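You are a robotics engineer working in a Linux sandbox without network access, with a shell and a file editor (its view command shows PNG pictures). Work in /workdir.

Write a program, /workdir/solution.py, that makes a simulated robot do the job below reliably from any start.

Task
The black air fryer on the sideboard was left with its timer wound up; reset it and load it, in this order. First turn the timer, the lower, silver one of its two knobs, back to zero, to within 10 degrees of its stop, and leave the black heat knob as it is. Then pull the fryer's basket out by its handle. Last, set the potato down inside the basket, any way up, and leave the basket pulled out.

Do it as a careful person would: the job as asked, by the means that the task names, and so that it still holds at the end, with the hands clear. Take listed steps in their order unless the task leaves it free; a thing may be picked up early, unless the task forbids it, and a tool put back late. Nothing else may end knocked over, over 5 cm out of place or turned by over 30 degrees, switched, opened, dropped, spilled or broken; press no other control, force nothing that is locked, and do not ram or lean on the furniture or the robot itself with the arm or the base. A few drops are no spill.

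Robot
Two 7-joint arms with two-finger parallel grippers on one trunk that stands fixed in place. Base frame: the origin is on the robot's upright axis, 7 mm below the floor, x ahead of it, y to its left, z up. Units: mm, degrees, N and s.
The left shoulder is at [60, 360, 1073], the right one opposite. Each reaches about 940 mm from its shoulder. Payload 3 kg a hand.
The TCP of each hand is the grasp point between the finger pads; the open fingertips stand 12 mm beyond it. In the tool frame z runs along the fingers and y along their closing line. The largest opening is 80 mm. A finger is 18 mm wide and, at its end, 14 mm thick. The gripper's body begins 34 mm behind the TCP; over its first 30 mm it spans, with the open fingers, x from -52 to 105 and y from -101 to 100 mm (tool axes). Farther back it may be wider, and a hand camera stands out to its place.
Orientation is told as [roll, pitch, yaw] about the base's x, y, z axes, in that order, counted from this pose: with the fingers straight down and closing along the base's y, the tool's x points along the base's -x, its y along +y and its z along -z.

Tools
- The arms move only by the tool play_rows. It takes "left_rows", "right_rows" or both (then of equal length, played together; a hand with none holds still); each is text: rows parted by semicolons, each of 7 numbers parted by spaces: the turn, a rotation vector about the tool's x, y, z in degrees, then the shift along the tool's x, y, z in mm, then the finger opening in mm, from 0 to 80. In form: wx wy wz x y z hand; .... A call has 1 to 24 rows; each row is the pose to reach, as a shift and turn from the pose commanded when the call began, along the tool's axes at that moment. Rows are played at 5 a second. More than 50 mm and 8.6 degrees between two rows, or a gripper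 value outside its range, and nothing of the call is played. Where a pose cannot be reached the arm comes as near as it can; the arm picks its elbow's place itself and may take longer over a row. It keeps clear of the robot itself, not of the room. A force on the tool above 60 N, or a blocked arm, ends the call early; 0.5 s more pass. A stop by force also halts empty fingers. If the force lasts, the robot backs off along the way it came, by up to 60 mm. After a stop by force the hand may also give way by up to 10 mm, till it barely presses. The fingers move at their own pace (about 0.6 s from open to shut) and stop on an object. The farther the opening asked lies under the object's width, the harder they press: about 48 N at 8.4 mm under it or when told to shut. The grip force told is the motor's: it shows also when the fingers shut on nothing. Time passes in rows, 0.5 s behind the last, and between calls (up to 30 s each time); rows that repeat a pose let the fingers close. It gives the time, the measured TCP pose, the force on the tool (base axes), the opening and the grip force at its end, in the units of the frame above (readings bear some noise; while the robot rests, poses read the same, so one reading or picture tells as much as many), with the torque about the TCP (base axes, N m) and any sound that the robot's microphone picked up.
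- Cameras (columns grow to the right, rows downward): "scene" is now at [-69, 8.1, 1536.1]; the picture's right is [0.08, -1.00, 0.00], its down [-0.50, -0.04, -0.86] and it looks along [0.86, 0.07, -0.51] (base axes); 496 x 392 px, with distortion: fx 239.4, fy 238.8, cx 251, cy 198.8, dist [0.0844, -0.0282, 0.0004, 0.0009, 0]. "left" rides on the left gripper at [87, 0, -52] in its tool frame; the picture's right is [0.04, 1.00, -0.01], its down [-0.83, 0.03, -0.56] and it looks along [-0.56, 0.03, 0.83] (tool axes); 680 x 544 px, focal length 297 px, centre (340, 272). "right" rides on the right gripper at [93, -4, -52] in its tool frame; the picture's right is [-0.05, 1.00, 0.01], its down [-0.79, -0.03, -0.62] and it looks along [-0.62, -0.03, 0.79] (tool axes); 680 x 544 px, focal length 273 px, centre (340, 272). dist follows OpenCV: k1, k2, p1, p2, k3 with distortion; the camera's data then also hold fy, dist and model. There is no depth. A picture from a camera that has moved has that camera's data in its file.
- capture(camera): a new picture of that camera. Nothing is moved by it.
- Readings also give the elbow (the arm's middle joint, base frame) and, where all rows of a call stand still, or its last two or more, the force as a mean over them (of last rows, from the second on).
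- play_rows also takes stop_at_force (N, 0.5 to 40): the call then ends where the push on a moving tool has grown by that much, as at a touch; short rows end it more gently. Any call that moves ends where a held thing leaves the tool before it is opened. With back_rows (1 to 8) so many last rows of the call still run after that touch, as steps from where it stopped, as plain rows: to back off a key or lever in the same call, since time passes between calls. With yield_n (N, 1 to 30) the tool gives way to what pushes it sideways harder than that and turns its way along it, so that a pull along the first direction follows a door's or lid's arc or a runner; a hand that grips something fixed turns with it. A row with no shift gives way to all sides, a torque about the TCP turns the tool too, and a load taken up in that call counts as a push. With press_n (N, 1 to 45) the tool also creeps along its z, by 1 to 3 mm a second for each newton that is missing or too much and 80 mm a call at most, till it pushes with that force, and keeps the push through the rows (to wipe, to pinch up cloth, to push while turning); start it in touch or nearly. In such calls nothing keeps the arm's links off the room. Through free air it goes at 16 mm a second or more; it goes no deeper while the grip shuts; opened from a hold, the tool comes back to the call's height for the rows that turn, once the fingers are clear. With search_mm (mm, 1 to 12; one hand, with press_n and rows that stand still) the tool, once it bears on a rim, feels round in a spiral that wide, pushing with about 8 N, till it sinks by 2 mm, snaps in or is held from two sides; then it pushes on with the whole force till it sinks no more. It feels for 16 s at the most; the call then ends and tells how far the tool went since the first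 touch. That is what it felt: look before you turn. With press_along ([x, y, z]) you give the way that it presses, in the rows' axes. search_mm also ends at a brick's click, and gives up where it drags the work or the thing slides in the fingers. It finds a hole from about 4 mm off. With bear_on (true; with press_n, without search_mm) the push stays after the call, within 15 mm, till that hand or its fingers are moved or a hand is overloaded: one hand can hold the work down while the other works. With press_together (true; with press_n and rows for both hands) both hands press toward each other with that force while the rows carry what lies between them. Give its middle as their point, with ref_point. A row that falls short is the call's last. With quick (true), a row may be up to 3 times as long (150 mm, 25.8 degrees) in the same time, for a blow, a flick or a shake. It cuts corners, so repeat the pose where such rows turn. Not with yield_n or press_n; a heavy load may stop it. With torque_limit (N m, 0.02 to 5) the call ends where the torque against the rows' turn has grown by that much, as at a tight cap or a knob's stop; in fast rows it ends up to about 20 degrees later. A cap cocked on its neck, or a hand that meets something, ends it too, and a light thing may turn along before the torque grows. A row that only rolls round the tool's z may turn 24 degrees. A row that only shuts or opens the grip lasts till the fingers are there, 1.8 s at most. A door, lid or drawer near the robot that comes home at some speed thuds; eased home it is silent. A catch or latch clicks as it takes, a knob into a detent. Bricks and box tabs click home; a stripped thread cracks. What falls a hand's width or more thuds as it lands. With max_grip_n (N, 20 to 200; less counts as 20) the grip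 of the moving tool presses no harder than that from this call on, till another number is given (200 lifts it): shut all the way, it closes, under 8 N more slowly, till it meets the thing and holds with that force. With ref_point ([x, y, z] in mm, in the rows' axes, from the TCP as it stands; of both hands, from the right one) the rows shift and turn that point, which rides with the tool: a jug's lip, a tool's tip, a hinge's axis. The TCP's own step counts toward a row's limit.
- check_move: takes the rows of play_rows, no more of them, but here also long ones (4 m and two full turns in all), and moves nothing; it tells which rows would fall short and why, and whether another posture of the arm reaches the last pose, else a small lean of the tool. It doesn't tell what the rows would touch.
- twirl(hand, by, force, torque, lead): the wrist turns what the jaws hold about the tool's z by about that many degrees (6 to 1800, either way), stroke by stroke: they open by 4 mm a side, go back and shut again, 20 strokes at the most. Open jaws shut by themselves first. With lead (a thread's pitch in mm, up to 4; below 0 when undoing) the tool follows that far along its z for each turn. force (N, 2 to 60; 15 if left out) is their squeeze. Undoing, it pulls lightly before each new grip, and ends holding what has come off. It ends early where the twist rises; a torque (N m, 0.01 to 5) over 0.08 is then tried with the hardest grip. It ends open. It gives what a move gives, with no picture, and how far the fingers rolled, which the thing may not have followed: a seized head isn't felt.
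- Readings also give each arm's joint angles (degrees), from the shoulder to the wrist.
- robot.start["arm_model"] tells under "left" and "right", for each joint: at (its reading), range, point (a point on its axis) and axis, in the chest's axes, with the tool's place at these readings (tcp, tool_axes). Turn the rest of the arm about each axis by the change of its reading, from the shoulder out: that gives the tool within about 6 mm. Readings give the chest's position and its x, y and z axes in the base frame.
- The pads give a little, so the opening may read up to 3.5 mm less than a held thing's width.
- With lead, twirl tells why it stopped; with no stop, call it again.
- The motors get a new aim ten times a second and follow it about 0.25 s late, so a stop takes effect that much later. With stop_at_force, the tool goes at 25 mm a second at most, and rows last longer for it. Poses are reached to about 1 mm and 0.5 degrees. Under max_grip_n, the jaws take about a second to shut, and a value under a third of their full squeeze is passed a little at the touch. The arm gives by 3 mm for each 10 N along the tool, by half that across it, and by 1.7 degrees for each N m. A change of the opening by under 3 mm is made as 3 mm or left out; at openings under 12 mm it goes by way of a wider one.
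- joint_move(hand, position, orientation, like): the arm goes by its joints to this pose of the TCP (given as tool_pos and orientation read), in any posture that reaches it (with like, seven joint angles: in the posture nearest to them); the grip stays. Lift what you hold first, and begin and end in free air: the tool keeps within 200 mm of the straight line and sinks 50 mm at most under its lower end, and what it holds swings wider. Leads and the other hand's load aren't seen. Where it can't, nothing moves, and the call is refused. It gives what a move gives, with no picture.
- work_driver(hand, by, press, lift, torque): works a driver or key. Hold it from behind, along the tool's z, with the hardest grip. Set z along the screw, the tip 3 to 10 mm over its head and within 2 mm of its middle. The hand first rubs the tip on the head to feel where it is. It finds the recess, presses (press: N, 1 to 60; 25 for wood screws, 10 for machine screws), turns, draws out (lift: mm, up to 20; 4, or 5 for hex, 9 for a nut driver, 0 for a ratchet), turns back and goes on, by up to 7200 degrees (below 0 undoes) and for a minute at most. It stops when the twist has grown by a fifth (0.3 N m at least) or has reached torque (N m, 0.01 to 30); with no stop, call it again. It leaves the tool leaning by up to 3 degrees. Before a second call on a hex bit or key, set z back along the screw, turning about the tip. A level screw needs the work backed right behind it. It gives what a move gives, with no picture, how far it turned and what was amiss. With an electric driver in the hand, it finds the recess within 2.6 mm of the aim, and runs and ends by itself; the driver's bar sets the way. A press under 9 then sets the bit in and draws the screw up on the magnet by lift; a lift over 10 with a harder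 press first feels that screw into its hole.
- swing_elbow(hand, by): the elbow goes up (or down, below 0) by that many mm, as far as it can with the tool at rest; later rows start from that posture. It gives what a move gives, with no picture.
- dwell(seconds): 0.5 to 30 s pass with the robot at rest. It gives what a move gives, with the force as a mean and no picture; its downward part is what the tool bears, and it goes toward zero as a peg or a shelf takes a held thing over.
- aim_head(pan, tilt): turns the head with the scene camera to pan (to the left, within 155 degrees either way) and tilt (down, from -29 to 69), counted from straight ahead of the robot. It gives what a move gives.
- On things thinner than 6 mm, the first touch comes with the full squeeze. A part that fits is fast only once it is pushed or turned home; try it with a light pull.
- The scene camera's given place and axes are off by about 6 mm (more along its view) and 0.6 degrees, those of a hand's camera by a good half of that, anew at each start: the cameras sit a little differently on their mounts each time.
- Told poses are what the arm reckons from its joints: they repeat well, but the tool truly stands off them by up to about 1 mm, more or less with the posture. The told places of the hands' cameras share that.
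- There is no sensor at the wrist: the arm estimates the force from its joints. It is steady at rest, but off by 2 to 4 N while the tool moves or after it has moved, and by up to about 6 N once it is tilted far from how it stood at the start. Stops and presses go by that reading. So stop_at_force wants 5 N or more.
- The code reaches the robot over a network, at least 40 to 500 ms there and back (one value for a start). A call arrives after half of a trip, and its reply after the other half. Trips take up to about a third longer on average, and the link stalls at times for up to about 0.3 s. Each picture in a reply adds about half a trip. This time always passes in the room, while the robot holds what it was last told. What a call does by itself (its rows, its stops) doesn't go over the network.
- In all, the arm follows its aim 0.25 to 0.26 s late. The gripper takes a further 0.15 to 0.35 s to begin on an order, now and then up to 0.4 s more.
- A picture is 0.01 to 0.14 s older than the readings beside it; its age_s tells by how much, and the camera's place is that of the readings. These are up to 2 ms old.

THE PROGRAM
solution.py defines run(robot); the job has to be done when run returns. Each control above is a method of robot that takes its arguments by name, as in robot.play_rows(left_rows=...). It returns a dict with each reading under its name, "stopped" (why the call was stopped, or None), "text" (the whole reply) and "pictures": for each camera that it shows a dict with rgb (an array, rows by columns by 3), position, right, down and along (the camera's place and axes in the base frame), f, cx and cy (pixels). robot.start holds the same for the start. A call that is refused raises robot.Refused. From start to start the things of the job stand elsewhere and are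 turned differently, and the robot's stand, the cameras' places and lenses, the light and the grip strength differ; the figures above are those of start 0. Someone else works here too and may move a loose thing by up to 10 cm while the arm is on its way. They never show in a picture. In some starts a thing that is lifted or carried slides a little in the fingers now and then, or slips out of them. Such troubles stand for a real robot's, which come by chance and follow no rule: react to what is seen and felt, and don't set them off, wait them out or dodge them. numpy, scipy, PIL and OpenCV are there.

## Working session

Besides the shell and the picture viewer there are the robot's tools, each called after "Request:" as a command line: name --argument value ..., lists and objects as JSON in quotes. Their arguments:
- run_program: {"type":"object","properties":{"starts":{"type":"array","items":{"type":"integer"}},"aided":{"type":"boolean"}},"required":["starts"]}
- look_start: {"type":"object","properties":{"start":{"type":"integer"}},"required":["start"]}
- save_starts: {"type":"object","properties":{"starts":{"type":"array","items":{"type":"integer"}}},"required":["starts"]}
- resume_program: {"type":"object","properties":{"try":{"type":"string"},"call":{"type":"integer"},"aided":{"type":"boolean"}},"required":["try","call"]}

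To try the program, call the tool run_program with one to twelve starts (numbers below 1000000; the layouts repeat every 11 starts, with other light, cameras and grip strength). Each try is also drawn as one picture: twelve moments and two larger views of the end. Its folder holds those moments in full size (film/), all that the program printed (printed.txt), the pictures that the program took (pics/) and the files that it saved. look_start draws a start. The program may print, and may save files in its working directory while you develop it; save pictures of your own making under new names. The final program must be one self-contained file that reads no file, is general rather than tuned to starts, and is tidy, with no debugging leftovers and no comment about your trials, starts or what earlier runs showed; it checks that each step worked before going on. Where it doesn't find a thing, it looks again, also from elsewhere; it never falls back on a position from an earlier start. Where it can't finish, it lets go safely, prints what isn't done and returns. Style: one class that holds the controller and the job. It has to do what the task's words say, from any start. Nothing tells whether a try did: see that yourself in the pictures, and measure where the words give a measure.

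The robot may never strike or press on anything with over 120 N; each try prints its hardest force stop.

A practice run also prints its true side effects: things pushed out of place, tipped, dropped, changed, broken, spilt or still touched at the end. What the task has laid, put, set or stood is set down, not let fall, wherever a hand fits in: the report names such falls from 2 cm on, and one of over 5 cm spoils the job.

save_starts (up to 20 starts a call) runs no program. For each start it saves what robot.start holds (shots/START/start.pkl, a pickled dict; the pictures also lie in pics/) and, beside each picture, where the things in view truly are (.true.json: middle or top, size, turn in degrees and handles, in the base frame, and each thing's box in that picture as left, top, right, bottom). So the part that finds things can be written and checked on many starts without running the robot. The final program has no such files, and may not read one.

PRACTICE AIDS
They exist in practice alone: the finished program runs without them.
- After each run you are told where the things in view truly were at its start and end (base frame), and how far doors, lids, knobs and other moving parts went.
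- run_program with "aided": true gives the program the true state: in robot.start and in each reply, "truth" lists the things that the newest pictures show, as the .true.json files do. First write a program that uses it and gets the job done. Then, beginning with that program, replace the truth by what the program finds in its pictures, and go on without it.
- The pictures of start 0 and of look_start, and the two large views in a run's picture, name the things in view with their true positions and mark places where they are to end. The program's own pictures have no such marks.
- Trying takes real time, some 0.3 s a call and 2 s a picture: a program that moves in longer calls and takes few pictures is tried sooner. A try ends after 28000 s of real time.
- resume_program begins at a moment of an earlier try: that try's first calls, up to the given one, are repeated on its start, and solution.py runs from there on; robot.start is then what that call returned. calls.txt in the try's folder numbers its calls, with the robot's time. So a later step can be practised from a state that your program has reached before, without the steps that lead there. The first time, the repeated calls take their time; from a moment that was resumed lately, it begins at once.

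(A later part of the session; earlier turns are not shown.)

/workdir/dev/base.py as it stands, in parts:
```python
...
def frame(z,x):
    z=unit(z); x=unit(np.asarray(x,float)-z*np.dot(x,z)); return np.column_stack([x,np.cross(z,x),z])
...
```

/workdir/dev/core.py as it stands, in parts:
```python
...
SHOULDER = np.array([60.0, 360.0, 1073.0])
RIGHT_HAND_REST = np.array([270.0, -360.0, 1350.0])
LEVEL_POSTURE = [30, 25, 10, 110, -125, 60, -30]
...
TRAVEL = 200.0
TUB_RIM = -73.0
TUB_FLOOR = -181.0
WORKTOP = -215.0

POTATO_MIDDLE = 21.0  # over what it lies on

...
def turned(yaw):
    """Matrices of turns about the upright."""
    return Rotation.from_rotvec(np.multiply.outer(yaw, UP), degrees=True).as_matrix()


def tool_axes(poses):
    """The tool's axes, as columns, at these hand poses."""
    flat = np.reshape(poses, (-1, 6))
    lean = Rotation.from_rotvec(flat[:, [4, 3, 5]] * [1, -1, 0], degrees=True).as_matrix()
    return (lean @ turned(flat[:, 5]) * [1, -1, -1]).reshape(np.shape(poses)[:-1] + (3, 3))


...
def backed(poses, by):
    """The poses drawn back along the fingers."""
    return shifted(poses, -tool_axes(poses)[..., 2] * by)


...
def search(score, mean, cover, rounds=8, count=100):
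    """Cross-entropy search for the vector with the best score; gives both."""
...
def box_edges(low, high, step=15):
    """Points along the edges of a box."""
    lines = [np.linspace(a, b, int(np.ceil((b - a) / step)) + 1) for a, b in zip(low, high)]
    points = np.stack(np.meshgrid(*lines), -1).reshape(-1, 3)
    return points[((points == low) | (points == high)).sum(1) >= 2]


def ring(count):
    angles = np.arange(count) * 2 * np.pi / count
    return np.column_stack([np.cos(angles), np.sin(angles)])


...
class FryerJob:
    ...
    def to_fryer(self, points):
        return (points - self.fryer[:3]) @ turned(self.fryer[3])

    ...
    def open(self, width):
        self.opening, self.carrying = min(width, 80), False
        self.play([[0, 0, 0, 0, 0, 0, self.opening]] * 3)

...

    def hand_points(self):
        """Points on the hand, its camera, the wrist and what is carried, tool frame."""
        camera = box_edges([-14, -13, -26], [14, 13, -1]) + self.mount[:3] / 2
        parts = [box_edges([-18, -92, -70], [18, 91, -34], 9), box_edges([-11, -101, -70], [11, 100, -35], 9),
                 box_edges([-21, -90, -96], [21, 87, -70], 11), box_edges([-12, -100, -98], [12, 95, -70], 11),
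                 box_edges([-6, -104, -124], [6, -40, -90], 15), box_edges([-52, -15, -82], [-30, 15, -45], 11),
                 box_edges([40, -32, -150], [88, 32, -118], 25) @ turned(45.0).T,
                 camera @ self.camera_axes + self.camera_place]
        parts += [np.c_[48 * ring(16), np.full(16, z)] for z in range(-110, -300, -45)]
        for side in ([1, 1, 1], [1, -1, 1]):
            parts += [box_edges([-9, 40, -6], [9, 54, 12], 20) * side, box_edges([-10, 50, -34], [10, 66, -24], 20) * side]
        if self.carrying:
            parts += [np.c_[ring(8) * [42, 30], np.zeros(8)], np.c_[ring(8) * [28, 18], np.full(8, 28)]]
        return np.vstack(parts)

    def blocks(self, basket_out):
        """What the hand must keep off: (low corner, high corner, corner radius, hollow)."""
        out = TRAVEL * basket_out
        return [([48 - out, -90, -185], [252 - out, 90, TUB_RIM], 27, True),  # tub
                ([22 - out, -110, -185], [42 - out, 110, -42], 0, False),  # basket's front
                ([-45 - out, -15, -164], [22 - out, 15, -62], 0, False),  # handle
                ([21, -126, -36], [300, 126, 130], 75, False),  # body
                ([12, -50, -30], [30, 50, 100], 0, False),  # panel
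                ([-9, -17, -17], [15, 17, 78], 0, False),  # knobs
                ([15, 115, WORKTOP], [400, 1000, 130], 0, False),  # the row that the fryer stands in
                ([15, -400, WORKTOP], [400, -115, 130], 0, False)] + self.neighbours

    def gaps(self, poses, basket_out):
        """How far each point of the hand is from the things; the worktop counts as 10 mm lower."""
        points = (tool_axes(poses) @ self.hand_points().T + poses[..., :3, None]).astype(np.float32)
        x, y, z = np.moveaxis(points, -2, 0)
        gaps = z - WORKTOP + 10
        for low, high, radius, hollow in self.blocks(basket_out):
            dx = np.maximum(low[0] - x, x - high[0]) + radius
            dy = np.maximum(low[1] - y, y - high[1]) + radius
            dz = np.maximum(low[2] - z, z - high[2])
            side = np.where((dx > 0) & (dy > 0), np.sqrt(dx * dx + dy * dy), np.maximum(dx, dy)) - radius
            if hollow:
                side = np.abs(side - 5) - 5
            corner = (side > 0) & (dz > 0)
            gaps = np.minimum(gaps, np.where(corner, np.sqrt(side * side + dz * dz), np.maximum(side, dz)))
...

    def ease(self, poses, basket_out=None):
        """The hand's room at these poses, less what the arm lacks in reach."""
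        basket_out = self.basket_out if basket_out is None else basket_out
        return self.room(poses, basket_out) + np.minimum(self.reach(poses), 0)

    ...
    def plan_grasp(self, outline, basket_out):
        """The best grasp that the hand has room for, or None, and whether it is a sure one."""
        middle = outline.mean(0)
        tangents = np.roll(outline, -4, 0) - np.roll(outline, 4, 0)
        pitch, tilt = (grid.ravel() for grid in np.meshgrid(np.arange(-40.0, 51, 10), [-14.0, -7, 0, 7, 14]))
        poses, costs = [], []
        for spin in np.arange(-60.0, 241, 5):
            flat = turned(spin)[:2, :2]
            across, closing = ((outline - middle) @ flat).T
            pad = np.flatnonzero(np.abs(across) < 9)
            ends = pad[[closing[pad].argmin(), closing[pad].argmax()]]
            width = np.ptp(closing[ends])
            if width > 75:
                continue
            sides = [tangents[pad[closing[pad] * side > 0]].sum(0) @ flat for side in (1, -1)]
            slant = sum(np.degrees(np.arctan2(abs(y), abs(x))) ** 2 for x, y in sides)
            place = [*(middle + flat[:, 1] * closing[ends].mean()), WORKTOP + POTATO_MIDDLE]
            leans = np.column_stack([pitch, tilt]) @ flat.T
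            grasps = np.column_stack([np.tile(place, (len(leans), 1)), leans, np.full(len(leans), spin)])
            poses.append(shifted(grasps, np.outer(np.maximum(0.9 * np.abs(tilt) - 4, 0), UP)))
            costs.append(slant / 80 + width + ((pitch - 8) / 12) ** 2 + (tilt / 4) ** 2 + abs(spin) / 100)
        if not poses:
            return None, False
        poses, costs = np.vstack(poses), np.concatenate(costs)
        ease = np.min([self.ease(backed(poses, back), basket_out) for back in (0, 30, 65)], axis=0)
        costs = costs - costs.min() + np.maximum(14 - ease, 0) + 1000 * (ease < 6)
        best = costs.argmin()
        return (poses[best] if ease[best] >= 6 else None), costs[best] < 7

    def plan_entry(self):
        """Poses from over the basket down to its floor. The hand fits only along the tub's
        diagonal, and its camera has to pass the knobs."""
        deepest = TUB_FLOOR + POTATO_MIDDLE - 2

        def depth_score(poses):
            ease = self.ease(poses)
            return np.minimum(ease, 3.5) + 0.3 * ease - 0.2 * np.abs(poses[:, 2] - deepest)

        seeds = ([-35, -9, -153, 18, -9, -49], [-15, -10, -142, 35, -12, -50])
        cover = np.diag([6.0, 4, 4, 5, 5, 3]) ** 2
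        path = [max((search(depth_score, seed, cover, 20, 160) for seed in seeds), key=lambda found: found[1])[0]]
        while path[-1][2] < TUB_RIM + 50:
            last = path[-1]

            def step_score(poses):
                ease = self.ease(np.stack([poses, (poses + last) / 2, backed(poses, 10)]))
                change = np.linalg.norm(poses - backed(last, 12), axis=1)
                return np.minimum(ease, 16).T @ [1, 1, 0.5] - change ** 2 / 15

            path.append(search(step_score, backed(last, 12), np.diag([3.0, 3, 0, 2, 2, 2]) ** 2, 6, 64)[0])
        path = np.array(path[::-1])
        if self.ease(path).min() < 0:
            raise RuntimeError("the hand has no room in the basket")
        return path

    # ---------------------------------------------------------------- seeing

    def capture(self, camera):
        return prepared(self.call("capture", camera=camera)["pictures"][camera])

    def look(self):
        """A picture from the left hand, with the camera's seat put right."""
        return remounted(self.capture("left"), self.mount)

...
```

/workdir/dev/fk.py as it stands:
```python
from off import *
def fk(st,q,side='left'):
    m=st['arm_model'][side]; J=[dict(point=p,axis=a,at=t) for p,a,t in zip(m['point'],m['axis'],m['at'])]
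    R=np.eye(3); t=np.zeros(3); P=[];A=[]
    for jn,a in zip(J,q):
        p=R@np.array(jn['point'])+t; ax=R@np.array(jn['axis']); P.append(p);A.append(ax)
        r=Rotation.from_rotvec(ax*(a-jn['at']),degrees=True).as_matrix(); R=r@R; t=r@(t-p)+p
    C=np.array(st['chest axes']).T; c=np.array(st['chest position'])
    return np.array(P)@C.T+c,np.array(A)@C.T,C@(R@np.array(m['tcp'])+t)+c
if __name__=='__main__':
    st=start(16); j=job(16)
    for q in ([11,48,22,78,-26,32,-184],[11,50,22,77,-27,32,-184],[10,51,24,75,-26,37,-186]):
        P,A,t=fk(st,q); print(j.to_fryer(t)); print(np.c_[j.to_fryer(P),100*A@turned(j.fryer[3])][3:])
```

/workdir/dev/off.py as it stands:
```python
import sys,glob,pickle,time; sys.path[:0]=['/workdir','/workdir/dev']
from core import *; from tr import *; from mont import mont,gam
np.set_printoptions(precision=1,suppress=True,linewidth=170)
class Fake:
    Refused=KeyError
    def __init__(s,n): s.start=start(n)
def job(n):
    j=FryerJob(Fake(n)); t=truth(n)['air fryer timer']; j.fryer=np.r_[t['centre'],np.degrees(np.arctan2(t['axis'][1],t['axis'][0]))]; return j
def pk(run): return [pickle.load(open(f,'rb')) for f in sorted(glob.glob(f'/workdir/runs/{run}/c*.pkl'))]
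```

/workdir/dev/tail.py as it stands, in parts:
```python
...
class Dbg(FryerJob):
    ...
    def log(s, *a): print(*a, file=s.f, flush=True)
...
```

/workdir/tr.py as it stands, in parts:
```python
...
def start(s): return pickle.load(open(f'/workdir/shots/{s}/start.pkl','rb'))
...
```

```bash
cd /workdir/dev; python3 - <<'E'
s=open('core.py').read()
a=s.index('    def hand_points(self):'); b=s.index('    def ease(self')
s=s[:a]+'''    def hand_points(self):
        """Points on the hand, its camera and what is carried, tool frame."""
        bottom = np.array([[12, -100, -35], [18, 0, -34], [12, 100, -35]])
        top = np.array([[18, -91, -97], [31, 0, -100], [27, 94, -99]])
        plug = np.array([[4, -101, -124]])
        edges = [(bottom[:2], bottom[1:]), (top[:2], top[1:]), (bottom, top), (bottom[:1], plug), (top[:1], plug)]
        shell = np.vstack([np.linspace(start, end, 9).reshape(-1, 3) for start, end in edges])
        finger = np.vstack([box_edges([-9, 40, -6], [9, 54, 12], 20), box_edges([-10, 50, -34], [10, 66, -24], 20)])
        parts = [shell, shell * [-1, 1, 1], finger, finger * [1, -1, 1],
                 box_edges([-52, -15, -82], [70, 15, -45], 20),
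                 box_edges([40, -32, -150], [88, 32, -118], 32) @ turned(45.0).T,
                 box_edges([-13, -8, -20], [13, 13, 0]) @ self.camera_axes + self.camera_place]
        if self.carrying:
            parts += [np.c_[ring(8) * [42, 30], np.zeros(8)], np.c_[ring(8) * [28, 18], np.full(8, 28)]]
        return np.vstack(parts)

    def wrist(self, poses):
        """The wrist's middle, and the way from the tool's axis to it, which is toward the shoulder."""
        along = tool_axes(poses)[..., 2]
        on_axis = poses[..., :3] - WRIST_BACK * along
        way = np.cross(along, np.cross(self.to_fryer(SHOULDER) - on_axis, along))
        way /= np.linalg.norm(way, axis=-1, keepdims=True)
        return on_axis + WRIST_OUT * way, way

    def wrist_balls(self, poses):
        """The middles of balls that fill the wrist and the end of the forearm."""
        along = tool_axes(poses)[..., 2]
        middle, way = self.wrist(poses)
        return np.stack([poses[..., :3] - back * along for back in (135, 170, 205, 245)]
                        + [middle + side * np.cross(way, along) for side in (-10, 20, 50, 80)], axis=-1)

    def blocks(self, basket_out):
        """What the hand must keep off: (low corner, high corner, corner radius, hollow)."""
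        out = TRAVEL * basket_out
        return [([48 - out, -90, -185], [252 - out, 90, TUB_RIM], 27, True),  # tub
                ([22 - out, -110, -185], [42 - out, 110, -43], 0, False),  # basket's front
                ([-45 - out, -15, -164], [22 - out, 15, -62], 0, False),  # handle
                ([19, -126, -36], [300, 126, 130], 85, False),  # body
                ([13, -40, -34], [30, 40, 100], 0, False),  # panel
                ([-12, -20, -20], [15, 20, 81], 0, False),  # knobs, with a margin
                ([15, 115, WORKTOP], [400, 1000, 130], 0, False),  # the row that the fryer stands in
                ([15, -400, WORKTOP], [400, -115, 130], 0, False)] + self.neighbours

    def gaps(self, points, basket_out):
        """How far points (as columns) are from the things; the worktop counts as 10 mm lower."""
        x, y, z = np.moveaxis(points.astype(np.float32), -2, 0)
        gaps = z - WORKTOP + 10
        for low, high, radius, hollow in self.blocks(basket_out):
            dx = np.maximum(low[0] - x, x - high[0]) + radius
            dy = np.maximum(low[1] - y, y - high[1]) + radius
            dz = np.maximum(low[2] - z, z - high[2])
            side = np.where((dx > 0) & (dy > 0), np.sqrt(dx * dx + dy * dy), np.maximum(dx, dy)) - radius
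            if hollow:
                side = np.abs(side - 5) - 5
            corner = (side > 0) & (dz > 0)
            gaps = np.minimum(gaps, np.where(corner, np.sqrt(side * side + dz * dz), np.maximum(side, dz)))
        return gaps

    def room(self, poses, basket_out):
        """The least distance of hand and wrist from the things at these poses."""
        hand = tool_axes(poses) @ self.hand_points().T + poses[..., :3, None]
        return np.minimum(self.gaps(hand, basket_out).min(-1),
                          self.gaps(self.wrist_balls(poses), basket_out).min(-1) - WRIST_RADIUS)

    def reach(self, poses):
        """About how many mm the arm has to spare in stretching, folding and rolling its wrist."""
        middle, way = self.wrist(poses)
        span = np.linalg.norm(middle - self.to_fryer(SHOULDER), axis=-1)
        x, y, _ = np.moveaxis(np.einsum("...i,...ij->...j", way, tool_axes(poses)), -1, 0)
        roll = poses[..., 5] - 360 + (-np.degrees(np.arctan2(y, x)) - poses[..., 5]) % 360
        spare = [ARM_SPAN - span, span - 260, 2 * (roll + 206), 2 * (100 - roll), 2 * (165 - np.abs(poses[..., 5] - 80))]
        return np.min(spare, axis=0)

'''+s[b:]
s=s.replace('''RIGHT_HAND_REST =''','''ARM_SPAN = 715.0  # from the shoulder to the wrist's middle, at the most
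WRIST_BACK, WRIST_OUT, WRIST_RADIUS = 207.0, 88.0, 49.0
RIGHT_HAND_REST =''')
open('core.py','w').write(s)
E
cat o3.py; cat > o8.py <<'E'
from off import *
j=job(21); print('calib',j.reach(np.array([[-130.6,-59.3,11.4,9.8,.6,.7],[-135,-58.7,23.3,9.8,.8,.8]])))
for n in (11,17,15,18,16,12):
    j=job(n); j.basket_out=j.carrying=True
    for z in (-162,-150,-140,-130):
        def sc(p): return np.minimum(j.room(p,True),j.reach(p)+8)
        p,v=max((search(sc,s,np.diag([8.,6,0,6,6,4])**2,25,300) for s in ([-45,-10,z,10,-11,-48],[-30,-10,z,22,-11,-45])),key=lambda a:a[1])
        print(n%11,p,'room %.1f reach %.1f'%(j.room(p,True),j.reach(p)),j.wrist(p)[0])
E
python3 o8.py
```

```text
from off import *; import core
from scipy.optimize import minimize
def opt(j,path):
    def each(p):
        g=j.gaps(p,True).astype(float); c=np.log(np.exp(-g).sum(-1))
        return np.logaddexp(0,(c+6)/2)**2+(np.minimum(j.reach(p),0)/4)**2
    K=6; B=np.array([np.interp(np.linspace(0,K-1,len(path)),np.arange(K),e) for e in np.eye(K)]).T; free=np.array([1,1,0,1,1,1.])
    def f(v):
        p=path+B@v.reshape(K,6)
        c=each(p+0.05*np.vstack([np.zeros(6),np.eye(6)])[:,None]); g=((c[1:]-c[0])/0.05).T
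        d=np.diff(p,axis=0); w=0.004; g[1:]+=2*w*d; g[:-1]-=2*w*d
        return c[0].sum()+w*(d*d).sum(),(B.T@g*free).ravel()
    r=minimize(f,np.zeros(K*6),jac=True,method='L-BFGS-B',options=dict(maxiter=60))
    return (path+B@r.x.reshape(K,6))[::(len(path)-1)//(K-1)]
for n in (11,12,13,17,21):
    j=job(n); print(n,j.camera_place)
    j.basket_out=j.carrying=True
    for end in ([-40,-9,-160,15,-9,-49],[-35,-9,-154,18,-9,-49],[-25,-10,-148,25,-12,-51],[-15,-10,-142,33,-14,-51]):
        t=time.time(); p=opt(j,np.linspace([-80,0,-20,20,-8,-42],end,21)); q=np.vstack([np.linspace(a,b,20) for a,b in zip(p,p[1:])]); r=j.room(q,True)
        print('    ',p[0],p[-1],r.min().round(1),q[r.argmin(),2].round(),r[-1].round(1),j.reach(q).min().round(),round(time.time()-t,1))
calib [-29.7 -30. ]
0 [ -50.2    9.6 -162.    19.7   -2.4  -33.5] room -2.1 reach -6.7 [-196.3   50.8    4. ]
0 [ -39.5   -1.1 -150.    24.8   -2.5  -35.5] room 0.9 reach -7.1 [-199.1   42.3    2.4]
0 [ -38.7  -10.4 -140.    23.1  -12.5  -39.7] room 2.0 reach -6.0 [-193.8   59.2    7.2]
0 [ -32.4   -8.8 -130.    26.4  -12.1  -41.1] room 4.1 reach -3.9 [-196.1   59.2    8.4]
6 [ -37.2   -3.5 -162.    14.8   -4.6  -40.9] room 5.5 reach 0.1 [-161.6   59.    14.6]
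6 [ -31.8   -4.6 -150.    19.1   -6.   -43.4] room 7.4 reach 7.9 [-168.7   62.4   15.4]
6 [ -44.4  -11.2 -140.    11.   -12.7  -46.1] room 9.0 reach 4.1 [-157.5   75.4   34.1]
6 [ -57.7  -12.4 -130.     5.4  -13.9  -44.9] room 8.4 reach 0.4 [-152.5   79.1   52.3]
4 [ -41.5   -8.6 -162.    14.    -9.2  -42.3] room 4.8 reach -3.2 [-162.1   70.    10.8]
4 [ -37.3  -14.6 -150.    14.3  -14.6  -46.8] room 7.4 reach -0.6 [-159.2   79.3   14.1]
4 [ -39.9  -16.9 -140.    13.   -17.8  -47.9] room 9.0 reach 1.7 [-158.2   85.6   21.6]
4 [ -36.5   -1.7 -130.    18.7   -5.   -44.8] room 8.3 reach 0.3 [-170.7   64.7   37.8]
7 [ -36.2    0.9 -162.    13.9   -2.   -45.1] room 8.7 reach 19.3 [-158.2   54.2   19.3]
7 [ -41.4   -4.4 -150.    12.1   -5.4  -44.3] room 8.7 reach 21.4 [-157.9   59.7   31.4]
7 [ -41.9   -4.  -140.    13.3   -5.5  -44.5] room 9.2 reach 24.8 [-162.2   60.3   38.9]
7 [ -52.4   -6.3 -130.     7.7   -8.3  -44.6] room 9.4 reach 20.5 [-154.7   67.    56.4]
5 [ -42.5    0.2 -162.    10.8   -2.2  -43.7] room 7.7 reach 39.5 [-155.3   53.3   25.2]
5 [ -30.4   -4.1 -150.    18.5   -5.4  -44.5] room 8.8 reach 52.6 [-166.3   59.8   17.4]
5 [ -41.9   -4.  -140.    13.3   -5.5  -44.5] room 9.2 reach 48.4 [-162.6   59.6   38.8]
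5 [ -52.4   -6.3 -130.     7.7   -8.3  -44.6] room 9.4 reach 44.1 [-155.2   66.2   56.5]
1 [ -42.5    0.1 -162.    10.9   -2.3  -43.5] room 7.6 reach 70.9 [-153.    57.3   25.4]
1 [ -30.7   -4.1 -150.    18.3   -5.4  -44.5] room 8.8 reach 71.5 [-163.4   63.9   18.4]
1 [ -41.9   -4.  -140.    13.3   -5.5  -44.5] room 9.2 reach 73.2 [-160.1   63.5   39. ]
1 [ -52.4   -6.3 -130.     7.7   -8.3  -44.6] room 9.4 reach 76.1 [-153.    69.7   56.2]
```

```bash
cd /workdir/dev; grep -n "def wrist\|ARM_SPAN" core.py; cat > o9.py <<'E'
from fk import *
for n,q,p in ((21,[41,62,26,24,-31,90,-134],[-130.6,-59.3,11.4,9.8,.6,.7]),(16,[11,50,22,77,-27,32,-184],[-29.3,-12.5,-152.5,21.8,-12.8,-49])):
    st=start(n); j=job(n); P,A,t=fk(st,q); p=np.array(p)
    print(j.to_fryer(t),j.to_fryer(P[4]),j.wrist(p)[0],np.linalg.norm(P[4]-P[0]),np.linalg.norm(P[3]-P[0]),np.linalg.norm(P[4]-P[3]),P[0], j.reach(p))
E
python3 o9.py
```

```text
18:ARM_SPAN = 715.0  # from the shoulder to the wrist's middle, at the most
472:    def wrist(self, poses):
480:    def wrist_balls(self, poses):
526:        spare = [ARM_SPAN - span, span - 260, 2 * (roll + 206), 2 * (100 - roll), 2 * (165 - np.abs(poses[..., 5] - 80))]
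[-130.1  -58.5    8.9] [-227.4   -0.9  203.3] [-232.2   -4.7  204.5] 719.1542648075927 326.6048621788574 392.7549649812781 [  60.1  360.2 1073.1] -29.670785508303027
[ -30.6  -14.7 -150.7] [-161.7   88.7    0.1] [-174.3   72.3   -2.9] 651.9777034675142 326.6193177213241 392.83464714813533 [  60.  360. 1073.] 65.96072355070214
```

```bash
cd /workdir/dev; sed -i 's/(-np.degrees(np.arctan2(y, x)) - poses\[..., 5\]) % 360/(np.degrees(np.arctan2(y, x)) - poses[..., 5]) % 360/' core.py; cat > o9.py <<'E'
from off import *
import re
for run,n in (('011_start16',16),('010_start21',21)):
  j=job(n)
  for k,l in enumerate(open(f'/workdir/runs/{run}/log.txt')):
    m=re.findall(r'\[([-0-9. ]+)\]',l)
    if 'play' in l and len(m)>=3:
        p=np.array(m[0].split(),float); q=np.array(m[2].split(),float)
        if p[3]<40 and p[2]<500 and (k%15==0 or n==21):
            mid,way=j.wrist(p); x,y,_=way@tool_axes(p); print(p,q[6],round(p[5]-360+(np.degrees(np.arctan2(y,x))-p[5])%360),j.reach(p).round())
E
python3 o9.py; python3 o8.py
```

```text
[-58.8 -23.9 -74.6  22.1 -15.2 -40.7] -179.0 -189 34.0
[ -34.9  -19.9 -101.9   22.5  -17.9  -45.7] -186.0 -196 19.0
[ -45.   -19.5 -102.2   21.7  -17.7  -46.1] -185.0 -197 19.0
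[ -35.   -35.9 -120.    22.1  -15.   -48. ] -184.0 -197 19.0
[ -31.5  -13.3 -136.1   22.2  -13.2  -48.9] -184.0 -199 15.0
[ -33.9  -10.5 -146.2   22.   -12.8  -49.1] -184.0 -199 14.0
[ -45.1  -20.1 -101.6   22.1  -18.   -46.2] -183.0 -197 19.0
[-160.3  239.7   55.1   19.8    0.     0.4] -151.0 -159 94.0
[-220.   119.6   69.9   20.1   -0.    -0. ] -136.0 -147 118.0
[-130.6  -59.3   11.4    9.8    0.6    0.7] -134.0 -139 -3.0
[-130.5  -59.1   10.6    9.8    0.8    0.7] -134.0 -139 -4.0
[-135.   -58.7   23.3    9.8    0.8    0.8] -134.0 -139 -4.0
[-229.1  200.3  149.8   10.1    0.2   -0.2] -153.0 -155 102.0
calib [-3.5 -3.9]
0 [ -49.4   -3.6 -162.    20.    -3.8  -33.8] room -2.2 reach -9.9 [-195.9   42.9    2.2]
0 [ -39.5   -1.1 -150.    24.8   -2.5  -35.5] room 0.9 reach -7.1 [-199.1   42.3    2.4]
0 [ -38.7  -10.4 -140.    23.1  -12.5  -39.7] room 2.0 reach -6.0 [-193.8   59.2    7.2]
0 [ -32.4   -8.8 -130.    26.4  -12.1  -41.1] room 4.1 reach -3.9 [-196.1   59.2    8.4]
6 [ -37.2   -3.5 -162.    14.8   -4.6  -40.9] room 5.5 reach 0.1 [-161.6   59.    14.6]
6 [ -31.8   -4.6 -150.    19.1   -6.   -43.4] room 7.4 reach 7.9 [-168.7   62.4   15.4]
6 [ -44.4  -11.2 -140.    11.   -12.7  -46.1] room 9.0 reach 4.1 [-157.5   75.4   34.1]
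6 [ -57.7  -12.4 -130.     5.4  -13.9  -44.9] room 8.4 reach 0.4 [-152.5   79.1   52.3]
4 [ -41.5   -8.6 -162.    14.    -9.2  -42.3] room 4.8 reach -3.2 [-162.1   70.    10.8]
4 [ -37.3  -14.6 -150.    14.3  -14.6  -46.8] room 7.4 reach -0.6 [-159.2   79.3   14.1]
4 [ -39.9  -16.9 -140.    13.   -17.8  -47.9] room 9.0 reach 1.7 [-158.2   85.6   21.6]
4 [ -36.5   -1.7 -130.    18.7   -5.   -44.8] room 8.3 reach 0.3 [-170.7   64.7   37.8]
7 [ -36.2    0.9 -162.    13.9   -2.   -45.1] room 8.7 reach 19.3 [-158.2   54.2   19.3]
7 [ -41.4   -4.4 -150.    12.1   -5.4  -44.3] room 8.7 reach 21.4 [-157.9   59.7   31.4]
7 [ -41.9   -4.  -140.    13.3   -5.5  -44.5] room 9.2 reach 24.8 [-162.2   60.3   38.9]
7 [ -52.4   -6.3 -130.     7.7   -8.3  -44.6] room 9.4 reach 20.5 [-154.7   67.    56.4]
5 [ -42.5    0.2 -162.    10.8   -2.2  -43.7] room 7.7 reach 26.7 [-155.3   53.3   25.2]
5 [ -40.3   -5.9 -150.    12.6   -7.   -44.8] room 8.7 reach 23.1 [-158.9   62.4   28.5]
5 [ -41.9   -4.  -140.    13.3   -5.5  -44.5] room 9.2 reach 24.7 [-162.6   59.6   38.8]
5 [ -52.4   -6.3 -130.     7.7   -8.3  -44.6] room 9.4 reach 22.5 [-155.2   66.2   56.5]
1 [ -42.5    0.1 -162.    10.9   -2.3  -43.5] room 7.6 reach 33.1 [-153.    57.3   25.4]
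1 [ -30.7   -4.1 -150.    18.3   -5.4  -44.5] room 8.8 reach 32.5 [-163.4   63.9   18.4]
1 [ -41.9   -4.  -140.    13.3   -5.5  -44.5] room 9.2 reach 30.8 [-160.1   63.5   39. ]
1 [ -52.4   -6.3 -130.     7.7   -8.3  -44.6] room 9.4 reach 27.9 [-153.    69.7   56.2]
```

```bash
cd /workdir/dev; cat > o8.py <<'E'
from off import *
j=job(11); j.basket_out=j.carrying=True
for z in (-160,-146):
    def sc(p): return np.minimum(np.minimum(j.room(p,True),j.reach(p)+6),np.minimum(75-np.abs(p[:,0]+50),65-np.abs(p[:,1])))
    R=[]
    for spin in range(-60,250,22):
        for ll in (-30,0,30):
            R.append(search(sc,[-40,ll/2,z,20,ll,spin],np.diag([12.,12,0,10,10,8])**2,14,160))
    R.sort(key=lambda a:-a[1]); seen=[]
    for p,v in R:
        if any(np.abs(p-s)[3:].max()<15 for s in seen) or len(seen)>5: continue
        seen.append(p); p,v=search(sc,p,np.diag([4.,4,0,3,3,3])**2,20,200); print(p,'room %.1f reach %.1f'%(j.room(p,True),j.reach(p)),j.wrist(p)[0])
E
time python3 o8.py
```

```text
[ -62.5   15.2 -160.    18.     2.3    0.4] room 1.2 reach -3.2 [-203.6   42.4   13.1]
[ -59.2   -5.3 -160.    20.9    0.8   26.9] room 0.4 reach -4.4 [-207.8   29.     5.3]
[ -69.2   12.3 -160.    11.4   -8.2  -26.3] room 0.1 reach -5.7 [-190.7   69.7   20.4]
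[ -46.7   10.1 -160.    21.    -2.4  144.1] room -0.1 reach -6.1 [-196.5   51.5    2.6]
[ -55.4   53.8 -160.    20.1    0.5  220. ] room -2.3 reach 11.7 [-204.    82.7    6.4]
[ -44.6   26.1 -160.    21.3    4.   198.6] room -3.7 reach -8.4 [-195.6   48.     5.3]
[ -39.2   -2.8 -146.    26.4   -2.5  142.2] room 1.9 reach -4.1 [-202.9   41.2    1.9]
[ -50.    13.4 -146.    24.    -0.6   -0.1] room 1.3 reach 3.9 [-208.    50.3    9.9]
[ -44.8   -1.9 -146.    24.    -2.3   35.9] room 1.2 reach -4.8 [-202.3   41.1    8.7]
[ -37.4   -1.1 -146.    26.5   -2.5  -35.8] room 1.0 reach -5.0 [-201.3   42.8    1.6]
[ -30.2   32.7 -146.    20.8  -12.6  175.6] room 0.6 reach -5.4 [-180.9   98.     7.6]
[ -52.5   21.7 -146.    26.2   -6.8   20. ] room -0.2 reach 20.9 [-216.7   74.4   -1.5]
real	0m6.834s
user	0m6.222s
sys	0m0.816s
```

```bash
cd /workdir/dev; python3 - <<'E'
s=open('core.py').read()
s=s.replace("side = np.abs(side - 5) - 5","side = np.abs(side - 9) - 9")
a=s.index('    def plan_entry(self):'); b=s.index('    # ---------------------------------------------------------------- seeing')
s=s[:a]+'''    def plan_entry(self):
        """Poses from over the basket down to its floor, or as deep as room and reach allow.

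        The hand fits only along the tub's diagonal, and its camera has to pass the knobs.
        """
        deepest = TUB_FLOOR + GRASP_HEIGHT - 6

        def depth_score(poses):
            ease = self.ease(poses, True)
            return np.minimum(ease, 1.5) + 0.3 * ease - 0.1 * np.abs(poses[:, 2] - deepest)

        path = [search(depth_score, [-40, -4, deepest, 16, -6, -42], np.diag([5.0, 4, 6, 5, 4, 3]) ** 2, 30, 160)[0]]
        while path[-1][2] < TUB_RIM + 55:
            last = path[-1]

            def step_score(poses):
                ease = self.ease(np.stack([poses, (poses + last) / 2, backed(poses, 10)]), True)
                change = np.linalg.norm(poses - backed(last, 12), axis=1)
                return np.minimum(ease, 16).T @ [1, 1, 0.5] - change ** 2 / 15

            path.append(search(step_score, backed(last, 12), np.diag([3.0, 3, 0, 2, 2, 2]) ** 2, 7, 64)[0])
        path = np.array(path[::-1])
        if self.ease(path, True).min() < 0:
            raise RuntimeError("the hand has no room in the basket")
        return path

'''+s[b:]
s=s.replace("POTATO_MIDDLE = 21.0  # over what it lies on","# Heights over what the potato lies on.\nPOTATO_MIDDLE = 21.0\nGRASP_HEIGHT = 24.0")
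s=s.replace("WORKTOP + POTATO_MIDDLE]\n            leans","WORKTOP + GRASP_HEIGHT]\n            leans")
s=s.replace("ARM_SPAN = 715.0","ARM_SPAN = 717.0")
open('core.py','w').write(s)
E
cat > o8.py <<'E'
from off import *
for n in (11,17,15,16,12,22,13):
    j=job(n); j.basket_out=j.carrying=True; t=time.time(); p=j.plan_entry(); t=time.time()-t
    q=np.vstack([np.linspace(a,b,6) for a,b in zip(p,p[1:])])
    print(n%11,'t %.1f'%t,j.room(q,True).min(),p[-1])
    if n in(11,16): print(np.c_[p,j.room(p,True),j.reach(p)])
E
python3 o8.py
```

```text
0 t 0.6 0.33644816 [ -33.6   -3.3 -137.6   28.5   -5.3  -36.6]
[[ -77.1   -4.    -7.8   23.1   -5.6  -39.1   25.    10.4]
 [ -72.4   -5.1  -18.8   23.1   -5.6  -39.1   20.3    8.1]
 [ -67.7   -6.2  -29.8   23.1   -5.6  -39.1   17.8    5.5]
 [ -63.    -7.4  -40.8   23.1   -5.6  -39.1   17.7    2.8]
 [ -58.3   -8.5  -51.8   23.1   -5.6  -39.1   16.4   -0.1]
 [ -53.8   -8.3  -62.7   23.9   -6.   -38.8   14.5    0.1]
 [ -50.6   -5.1  -73.6   23.6   -6.8  -39.5   11.1   -0. ]
 [ -46.3   -1.5  -84.4   24.4   -6.4  -40.4    7.8    0.2]
 [ -43.3   -2.   -95.2   25.1   -6.2  -38.     4.7    0. ]
 [ -38.9   -1.1 -105.9   26.7   -5.1  -36.9    3.8   -0. ]
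 [ -37.1   -2.7 -116.5   27.1   -5.7  -38.2    3.8    0. ]
 [ -35.9   -3.4 -127.1   27.6   -5.6  -36.8    1.8    0. ]
 [ -33.6   -3.3 -137.6   28.5   -5.3  -36.6    1.5   -0. ]]
6 t 0.6 4.4665685 [ -44.4   -0.7 -163.    12.5   -2.7  -41. ]
4 t 0.5 3.811666 [ -43.1   -3.8 -163.    15.7   -4.9  -39.4]
5 t 0.6 6.374284 [ -43.1    0.2 -163.    10.5   -2.2  -43.7]
[[ -74.9    0.1   -9.3    9.    -4.3  -43.7   16.8   27.1]
 [ -73.    -0.8  -21.1    9.    -4.3  -43.7   16.6   27.1]
 [ -71.1   -1.7  -33.     9.    -4.3  -43.7   16.6   27.1]
 [ -69.3   -2.6  -44.8    9.    -4.3  -43.7   16.6   27.1]
 [ -67.4   -3.5  -56.6    9.    -4.3  -43.7   15.7   27.1]
 [ -63.4   -2.1  -68.4    9.8   -3.2  -43.3   12.1   28. ]
 [ -61.9   -1.1  -80.3    8.1   -3.3  -44.7   10.4   24.5]
 [ -60.5   -0.4  -92.2    7.2   -3.5  -45.5    8.8   22.7]
 [ -58.    -0.4 -104.     7.9   -3.2  -45.8    7.8   22. ]
 [ -53.7   -0.  -115.9    9.2   -2.2  -45.8    7.2   22.4]
 [ -50.4   -0.9 -127.7    9.8   -2.3  -43.8    7.3   26.6]
 [ -45.7   -2.2 -139.4   11.    -3.9  -44.1    8.8   25.5]
 [ -43.9   -0.2 -151.2   10.5   -2.3  -43.5    7.6   27. ]
 [ -43.1    0.2 -163.    10.5   -2.2  -43.7    7.7   26.7]]
1 t 0.5 6.5864143 [ -43.6    0.1 -163.    10.3   -2.3  -43.5]
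0 t 0.4 0.37974548 [ -32.3   -2.3 -136.8   29.7   -3.3  -37.1]
2 t 0.5 2.571971 [ -42.2   -0.1 -163.    10.9   -2.4  -43. ]
```

```bash
cd /workdir/dev; sed 's/\[-40, -4, deepest, 16, -6, -42\]/[-40, -4, deepest, 16, -6, 138]/' core.py > /tmp/core2.py; cp core.py /tmp/core1.py; cp /tmp/core2.py core.py; python3 o8.py; cp /tmp/core1.py core.py
```

```text
0 t 0.6 1.4358647 [ -40.    -4.2 -144.7   26.5   -4.3  141.8]
[[ -69.7   11.9  -15.7   22.7  -11.7  132.2   22.1   16.8]
 [ -65.1    9.5  -26.5   22.7  -11.7  132.2   18.6   13.9]
 [ -60.5    7.2  -37.3   22.7  -11.7  132.2   16.    10.8]
 [ -52.4    5.   -48.    25.2  -11.4  131.9   13.8   10.9]
 [ -49.     2.6  -58.6   25.7  -10.5  134.3   13.7    9. ]
 [ -48.1   -0.8  -69.3   25.2   -9.1  135.6   12.8    5.5]
 [ -46.    -2.5  -80.1   24.6   -7.3  135.7    9.9    0.5]
 [ -44.3   -2.9  -90.9   25.2   -6.   137.4    8.     0.2]
 [ -41.9   -2.1 -101.7   24.9   -7.8  139.3    7.9    0.2]
 [ -41.5   -2.3 -112.5   25.2   -6.5  139.9    6.4   -0.1]
 [ -42.4   -3.2 -123.3   25.4   -5.2  141.1    3.8    0.2]
 [ -41.2   -1.9 -134.    26.5   -2.6  142.3    2.6   -0.1]
 [ -40.    -4.2 -144.7   26.5   -4.3  141.8    1.7   -0. ]]
6 t 0.6 4.1993747 [ -41.7    0.5 -163.    16.2    2.2  140.3]
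4 t 0.5 4.907471 [ -45.2   -7.5 -162.    15.7   -5.2  136. ]
5 t 0.5 4.4163218 [ -43.5    0.4 -163.    11.1    2.3  137.2]
[[ -74.7    7.6  -11.8   13.    -5.   136.9   26.1   62.2]
 [ -71.9    6.5  -23.4   13.    -5.   136.9   23.4   62.3]
 [ -69.2    5.5  -35.1   13.    -5.   136.9   20.7   62.2]
 [ -66.5    4.5  -46.7   13.    -5.   136.9   18.    61.9]
 [ -62.7    3.2  -58.4   13.    -4.3  137.3   13.7   58.8]
 [ -59.6    2.7  -70.1   11.9   -2.3  134.6   11.    51.4]
 [ -56.1    1.4  -81.8   12.9   -2.7  134.9    8.5   53. ]
 [ -53.    -0.7  -93.3   16.    -2.8  135.3    9.2   60.2]
 [ -51.9   -1.9 -104.9   15.4   -0.2  134.5    6.6   53.8]
 [ -50.4   -2.5 -116.4   15.6    0.8  135.     5.8   52.1]
 [ -48.8   -1.8 -128.    16.4    0.8  135.8    6.    54.4]
 [ -47.8   -1.3 -139.6   14.8    1.5  136.6    7.1   48.8]
 [ -46.6   -0.4 -151.2   13.2    1.3  137.4    7.3   44.7]
 [ -43.5    0.4 -163.    11.1    2.3  137.2    7.7   35.3]]
1 t 0.5 4.782664 [ -40.1    0.4 -163.    13.1    2.3  137.4]
0 t 0.5 1.3678436 [ -39.    -4.5 -142.9   26.1   -6.3  139.8]
2 t 0.5 1.8954868 [ -37.8   -0.8 -163.    14.3    2.3  137. ]
```

```bash
cd /workdir; grep -n "deepest, 16" dev/core.py | cut -c1-100; cat dev/core.py dev/tail.py > solution.py
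```

```text
610:        path = [search(depth_score, [-40, -4, deepest, 16, -6, -42], np.diag([5.0, 4, 6, 5, 4, 3
```

Request:
run_program --starts '[20,22,16]'

```text
start 20: the program ran to its end; ended at 48 s after 33 calls; force stops 0; side effects: none; picture: runs/013_start20/film.png
truly, at the start (base frame, mm): air fryer timer middle [785.0, -126.0, 1076.0], turned to 119.0 degrees (shut 0.0, open 270.0); air fryer basket middle [856.0, -130.0, 950.0], slid to 0.0 (shut 0.0, open 200.0); potato middle [694.0, 186.0, 881.0], turned 55.0 degrees; microwave power dial middle [672.0, 432.0, 1119.0], turned to 180.0 degrees (shut 0.0, open 180.0); air fryer heat dial middle [788.0, -127.0, 1136.0], turned to 150.0 degrees (shut 0.0, open 180.0); microwave timer middle [672.0, 432.0, 1011.0], turned to 0.0 degrees (shut 0.0, open 240.0); soda bottle cap middle [923.0, 275.0, 1169.0], turned -43.0 degrees
truly, at the end (base frame, mm): air fryer timer middle [785.0, -126.0, 1076.0], turned to 112.0 degrees (shut 0.0, open 270.0); air fryer basket middle [856.0, -130.0, 951.0], slid to 0.0 (shut 0.0, open 200.0); potato middle [694.0, 186.0, 881.0], turned 55.0 degrees; microwave power dial middle [672.0, 432.0, 1119.0], turned to 180.0 degrees (shut 0.0, open 180.0); freezer door middle [510.0, -686.0, 1421.0], turned to 0.0 degrees (shut 0.0, open 100.0)
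truly, parts that move: air fryer timer turns from 0 (shut) to 270 (open) degrees: 119 at the start, 112 to 119 on the way, 112 at the end; air fryer basket slides from 0 (shut) to 200 (open) mm: 0 at the start, 0 to 0 on the way, 0 at the end; microwave power dial turns from 0 (shut) to 180 (open) degrees: 180 at the start, 180 to 180 on the way, 180 at the end; air fryer heat dial turns from 0 (shut) to 180 (open) degrees: 150 at the start, 150 to 150 on the way, 150 at the end; microwave timer turns from 0 (shut) to 240 (open) degrees: 0 at the start, 0 to 0 on the way, 0 at the end; freezer door turns from 0 (shut) to 100 (open) degrees: 0 at the start, 0 to 0 on the way, 0 at the end
Cannot go on: the air fryer is not to be seen
Not done: turning the timer to zero, pulling the basket out, setting the potato in the basket

start 22: the program ran to its end; ended at 183 s after 78 calls; force stops 0; side effects: none; picture: runs/013_start22/film.png
truly, at the start (base frame, mm): air fryer timer middle [866.0, -90.0, 1082.0], turned to 119.0 degrees (shut 0.0, open 270.0); air fryer basket middle [936.0, -102.0, 956.0], slid to 0.0 (shut 0.0, open 200.0); potato middle [822.0, 186.0, 885.0], turned -41.0 degrees; toucan magnet middle [510.0, -439.0, 1512.0], turned -95.0 degrees; flower magnet middle [511.0, -434.0, 1589.0], turned -95.0 degrees; blue plate magnet middle [503.0, -516.0, 1525.0], turned -95.0 degrees; leaf magnet middle [504.0, -503.0, 1588.0], turned -95.0 degrees; freezer door middle [529.0, -614.0, 1427.0], turned to 0.0 degrees (shut 0.0, open 100.0); microwave power dial middle [818.0, 478.0, 1125.0], turned to 180.0 degrees (shut 0.0, open 180.0)
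truly, at the end (base frame, mm): air fryer timer middle [865.0, -90.0, 1082.0], turned to 0.1 degrees (shut 0.0, open 270.0); air fryer basket middle [739.0, -69.0, 956.0], slid to 200.0 (shut 0.0, open 200.0); potato middle [814.0, 206.0, 884.0], turned -95.0 degrees; strawberry magnet middle [509.0, -453.0, 1443.0], turned -95.0 degrees; sunflower magnet middle [503.0, -516.0, 1460.0], turned -95.0 degrees; toucan magnet middle [510.0, -439.0, 1512.0], turned -95.0 degrees; air fryer heat dial middle [869.0, -91.0, 1142.0], turned to 150.0 degrees (shut 0.0, open 180.0); blue plate magnet middle [503.0, -516.0, 1525.0], turned -95.0 degrees; flower magnet middle [511.0, -434.0, 1589.0], turned -95.0 degrees; leaf magnet middle [504.0, -503.0, 1588.0], turned -95.0 degrees; freezer door middle [529.0, -614.0, 1427.0], turned to 0.0 degrees (shut 0.0, open 100.0); filter basket middle [995.0, 106.0, 1082.0], turned -95.0 degrees; microwave power dial middle [818.0, 478.0, 1125.0], turned to 180.0 degrees (shut 0.0, open 180.0); microwave timer middle [818.0, 478.0, 1017.0], turned to 0.0 degrees (shut 0.0, open 240.0); coffee carafe middle [988.0, 106.0, 956.0], turned -95.0 degrees; soda bottle cap middle [1084.0, 258.0, 1160.0], turned -97.0 degrees
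truly, parts that move: air fryer timer turns from 0 (shut) to 270 (open) degrees: 119 at the start, -0 to 119 on the way, 0.1 at the end; air fryer basket slides from 0 (shut) to 200 (open) mm: 0 at the start, 0 to 200 on the way, 200 at the end; freezer door turns from 0 (shut) to 100 (open) degrees: 0 at the start, 0 to 0 on the way, 0 at the end; microwave power dial turns from 0 (shut) to 180 (open) degrees: 180 at the start, 180 to 180 on the way, 180 at the end; air fryer heat dial turns from 0 (shut) to 180 (open) degrees: 150 at the start, 150 to 150 on the way, 150 at the end; coffee maker switch slides from 0 (shut) to 4 (open) mm: -0 at the start, -0 to -0 on the way, -0 at the end; microwave timer turns from 0 (shut) to 240 (open) degrees: 0 at the start, 0 to 0 on the way, 0 at the end; cutlery drawer slides from 0 (shut) to 340 (open) mm: 0 at the start, 0 to 0 on the way, 0 at the end
Cannot go on: the hand does not get down into the basket
Not done: setting the potato in the basket

start 16: the program ran to its end; ended at 163 s after 82 calls; force stops 0; side effects: none; picture: runs/013_start16/film.png
truly, at the start (base frame, mm): air fryer timer middle [814.0, -2.0, 1072.0], turned to 118.9 degrees (shut 0.0, open 270.0); air fryer basket middle [885.0, 2.0, 946.0], slid to 0.0 (shut 0.0, open 200.0); potato middle [724.0, 134.0, 877.0], turned 106.0 degrees; microwave power dial middle [647.0, 543.0, 1115.0], turned to 180.0 degrees (shut 0.0, open 180.0); air fryer heat dial middle [817.0, -1.0, 1132.0], turned to 150.0 degrees (shut 0.0, open 180.0); soda bottle cap middle [900.0, 399.0, 1175.0], turned -88.0 degrees; microwave timer middle [647.0, 543.0, 1007.0], turned to 0.0 degrees (shut 0.0, open 240.0)
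truly, at the end (base frame, mm): air fryer timer middle [813.0, -2.0, 1072.0], turned to 0.0 degrees (shut 0.0, open 270.0); air fryer basket middle [685.0, -9.0, 946.0], slid to 199.9 (shut 0.0, open 200.0); potato middle [768.0, -5.0, 911.0], turned 52.0 degrees; air fryer top [765.0, -5.0, 891.0], turned -87.0 degrees; strawberry magnet middle [541.0, -432.0, 1433.0], turned -83.0 degrees; toucan magnet middle [540.0, -418.0, 1502.0], turned -83.0 degrees; air fryer heat dial middle [817.0, -2.0, 1132.0], turned to 150.0 degrees (shut 0.0, open 180.0); sunflower magnet middle [549.0, -494.0, 1450.0], turned -83.0 degrees; filter basket middle [899.0, 217.0, 1072.0], turned -83.0 degrees; microwave power dial middle [647.0, 543.0, 1115.0], turned to 180.0 degrees (shut 0.0, open 180.0); freezer door middle [595.0, -585.0, 1417.0], turned to 0.0 degrees (shut 0.0, open 100.0); microwave timer middle [647.0, 543.0, 1007.0], turned to 0.0 degrees (shut 0.0, open 240.0); coffee carafe middle [891.0, 216.0, 947.0], turned -83.0 degrees; lace runner middle [689.0, 358.0, 835.0], its own corners [[542.0, 1054.0, 857.0], [684.0, -155.0, 614.0], [814.0, -140.0, 614.0], [671.0, 1069.0, 857.0]], 92% lying open; coffee maker switch middle [845.0, 160.0, 871.0], slid to -0.0 (shut 0.0, open 4.0)
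truly, parts that move: air fryer timer turns from 0 (shut) to 270 (open) degrees: 118.9 at the start, 0 to 118.9 on the way, 0 at the end; air fryer basket slides from 0 (shut) to 200 (open) mm: 0 at the start, 0 to 200 on the way, 199.9 at the end; microwave power dial turns from 0 (shut) to 180 (open) degrees: 180 at the start, 180 to 180 on the way, 180 at the end; air fryer heat dial turns from 0 (shut) to 180 (open) degrees: 150 at the start, 150 to 150 on the way, 150 at the end; microwave timer turns from 0 (shut) to 240 (open) degrees: 0 at the start, 0 to 0 on the way, 0 at the end; freezer door turns from 0 (shut) to 100 (open) degrees: 0 at the start, 0 to 0 on the way, 0 at the end; coffee maker switch slides from 0 (shut) to 4 (open) mm: -0 at the start, -0 to -0 on the way, -0 at the end; cutlery drawer slides from 0 (shut) to 340 (open) mm: 0 at the start, 0 to 0 on the way, 0 at the end
Done: turning the timer to zero, pulling the basket out, setting the potato in the basket
```

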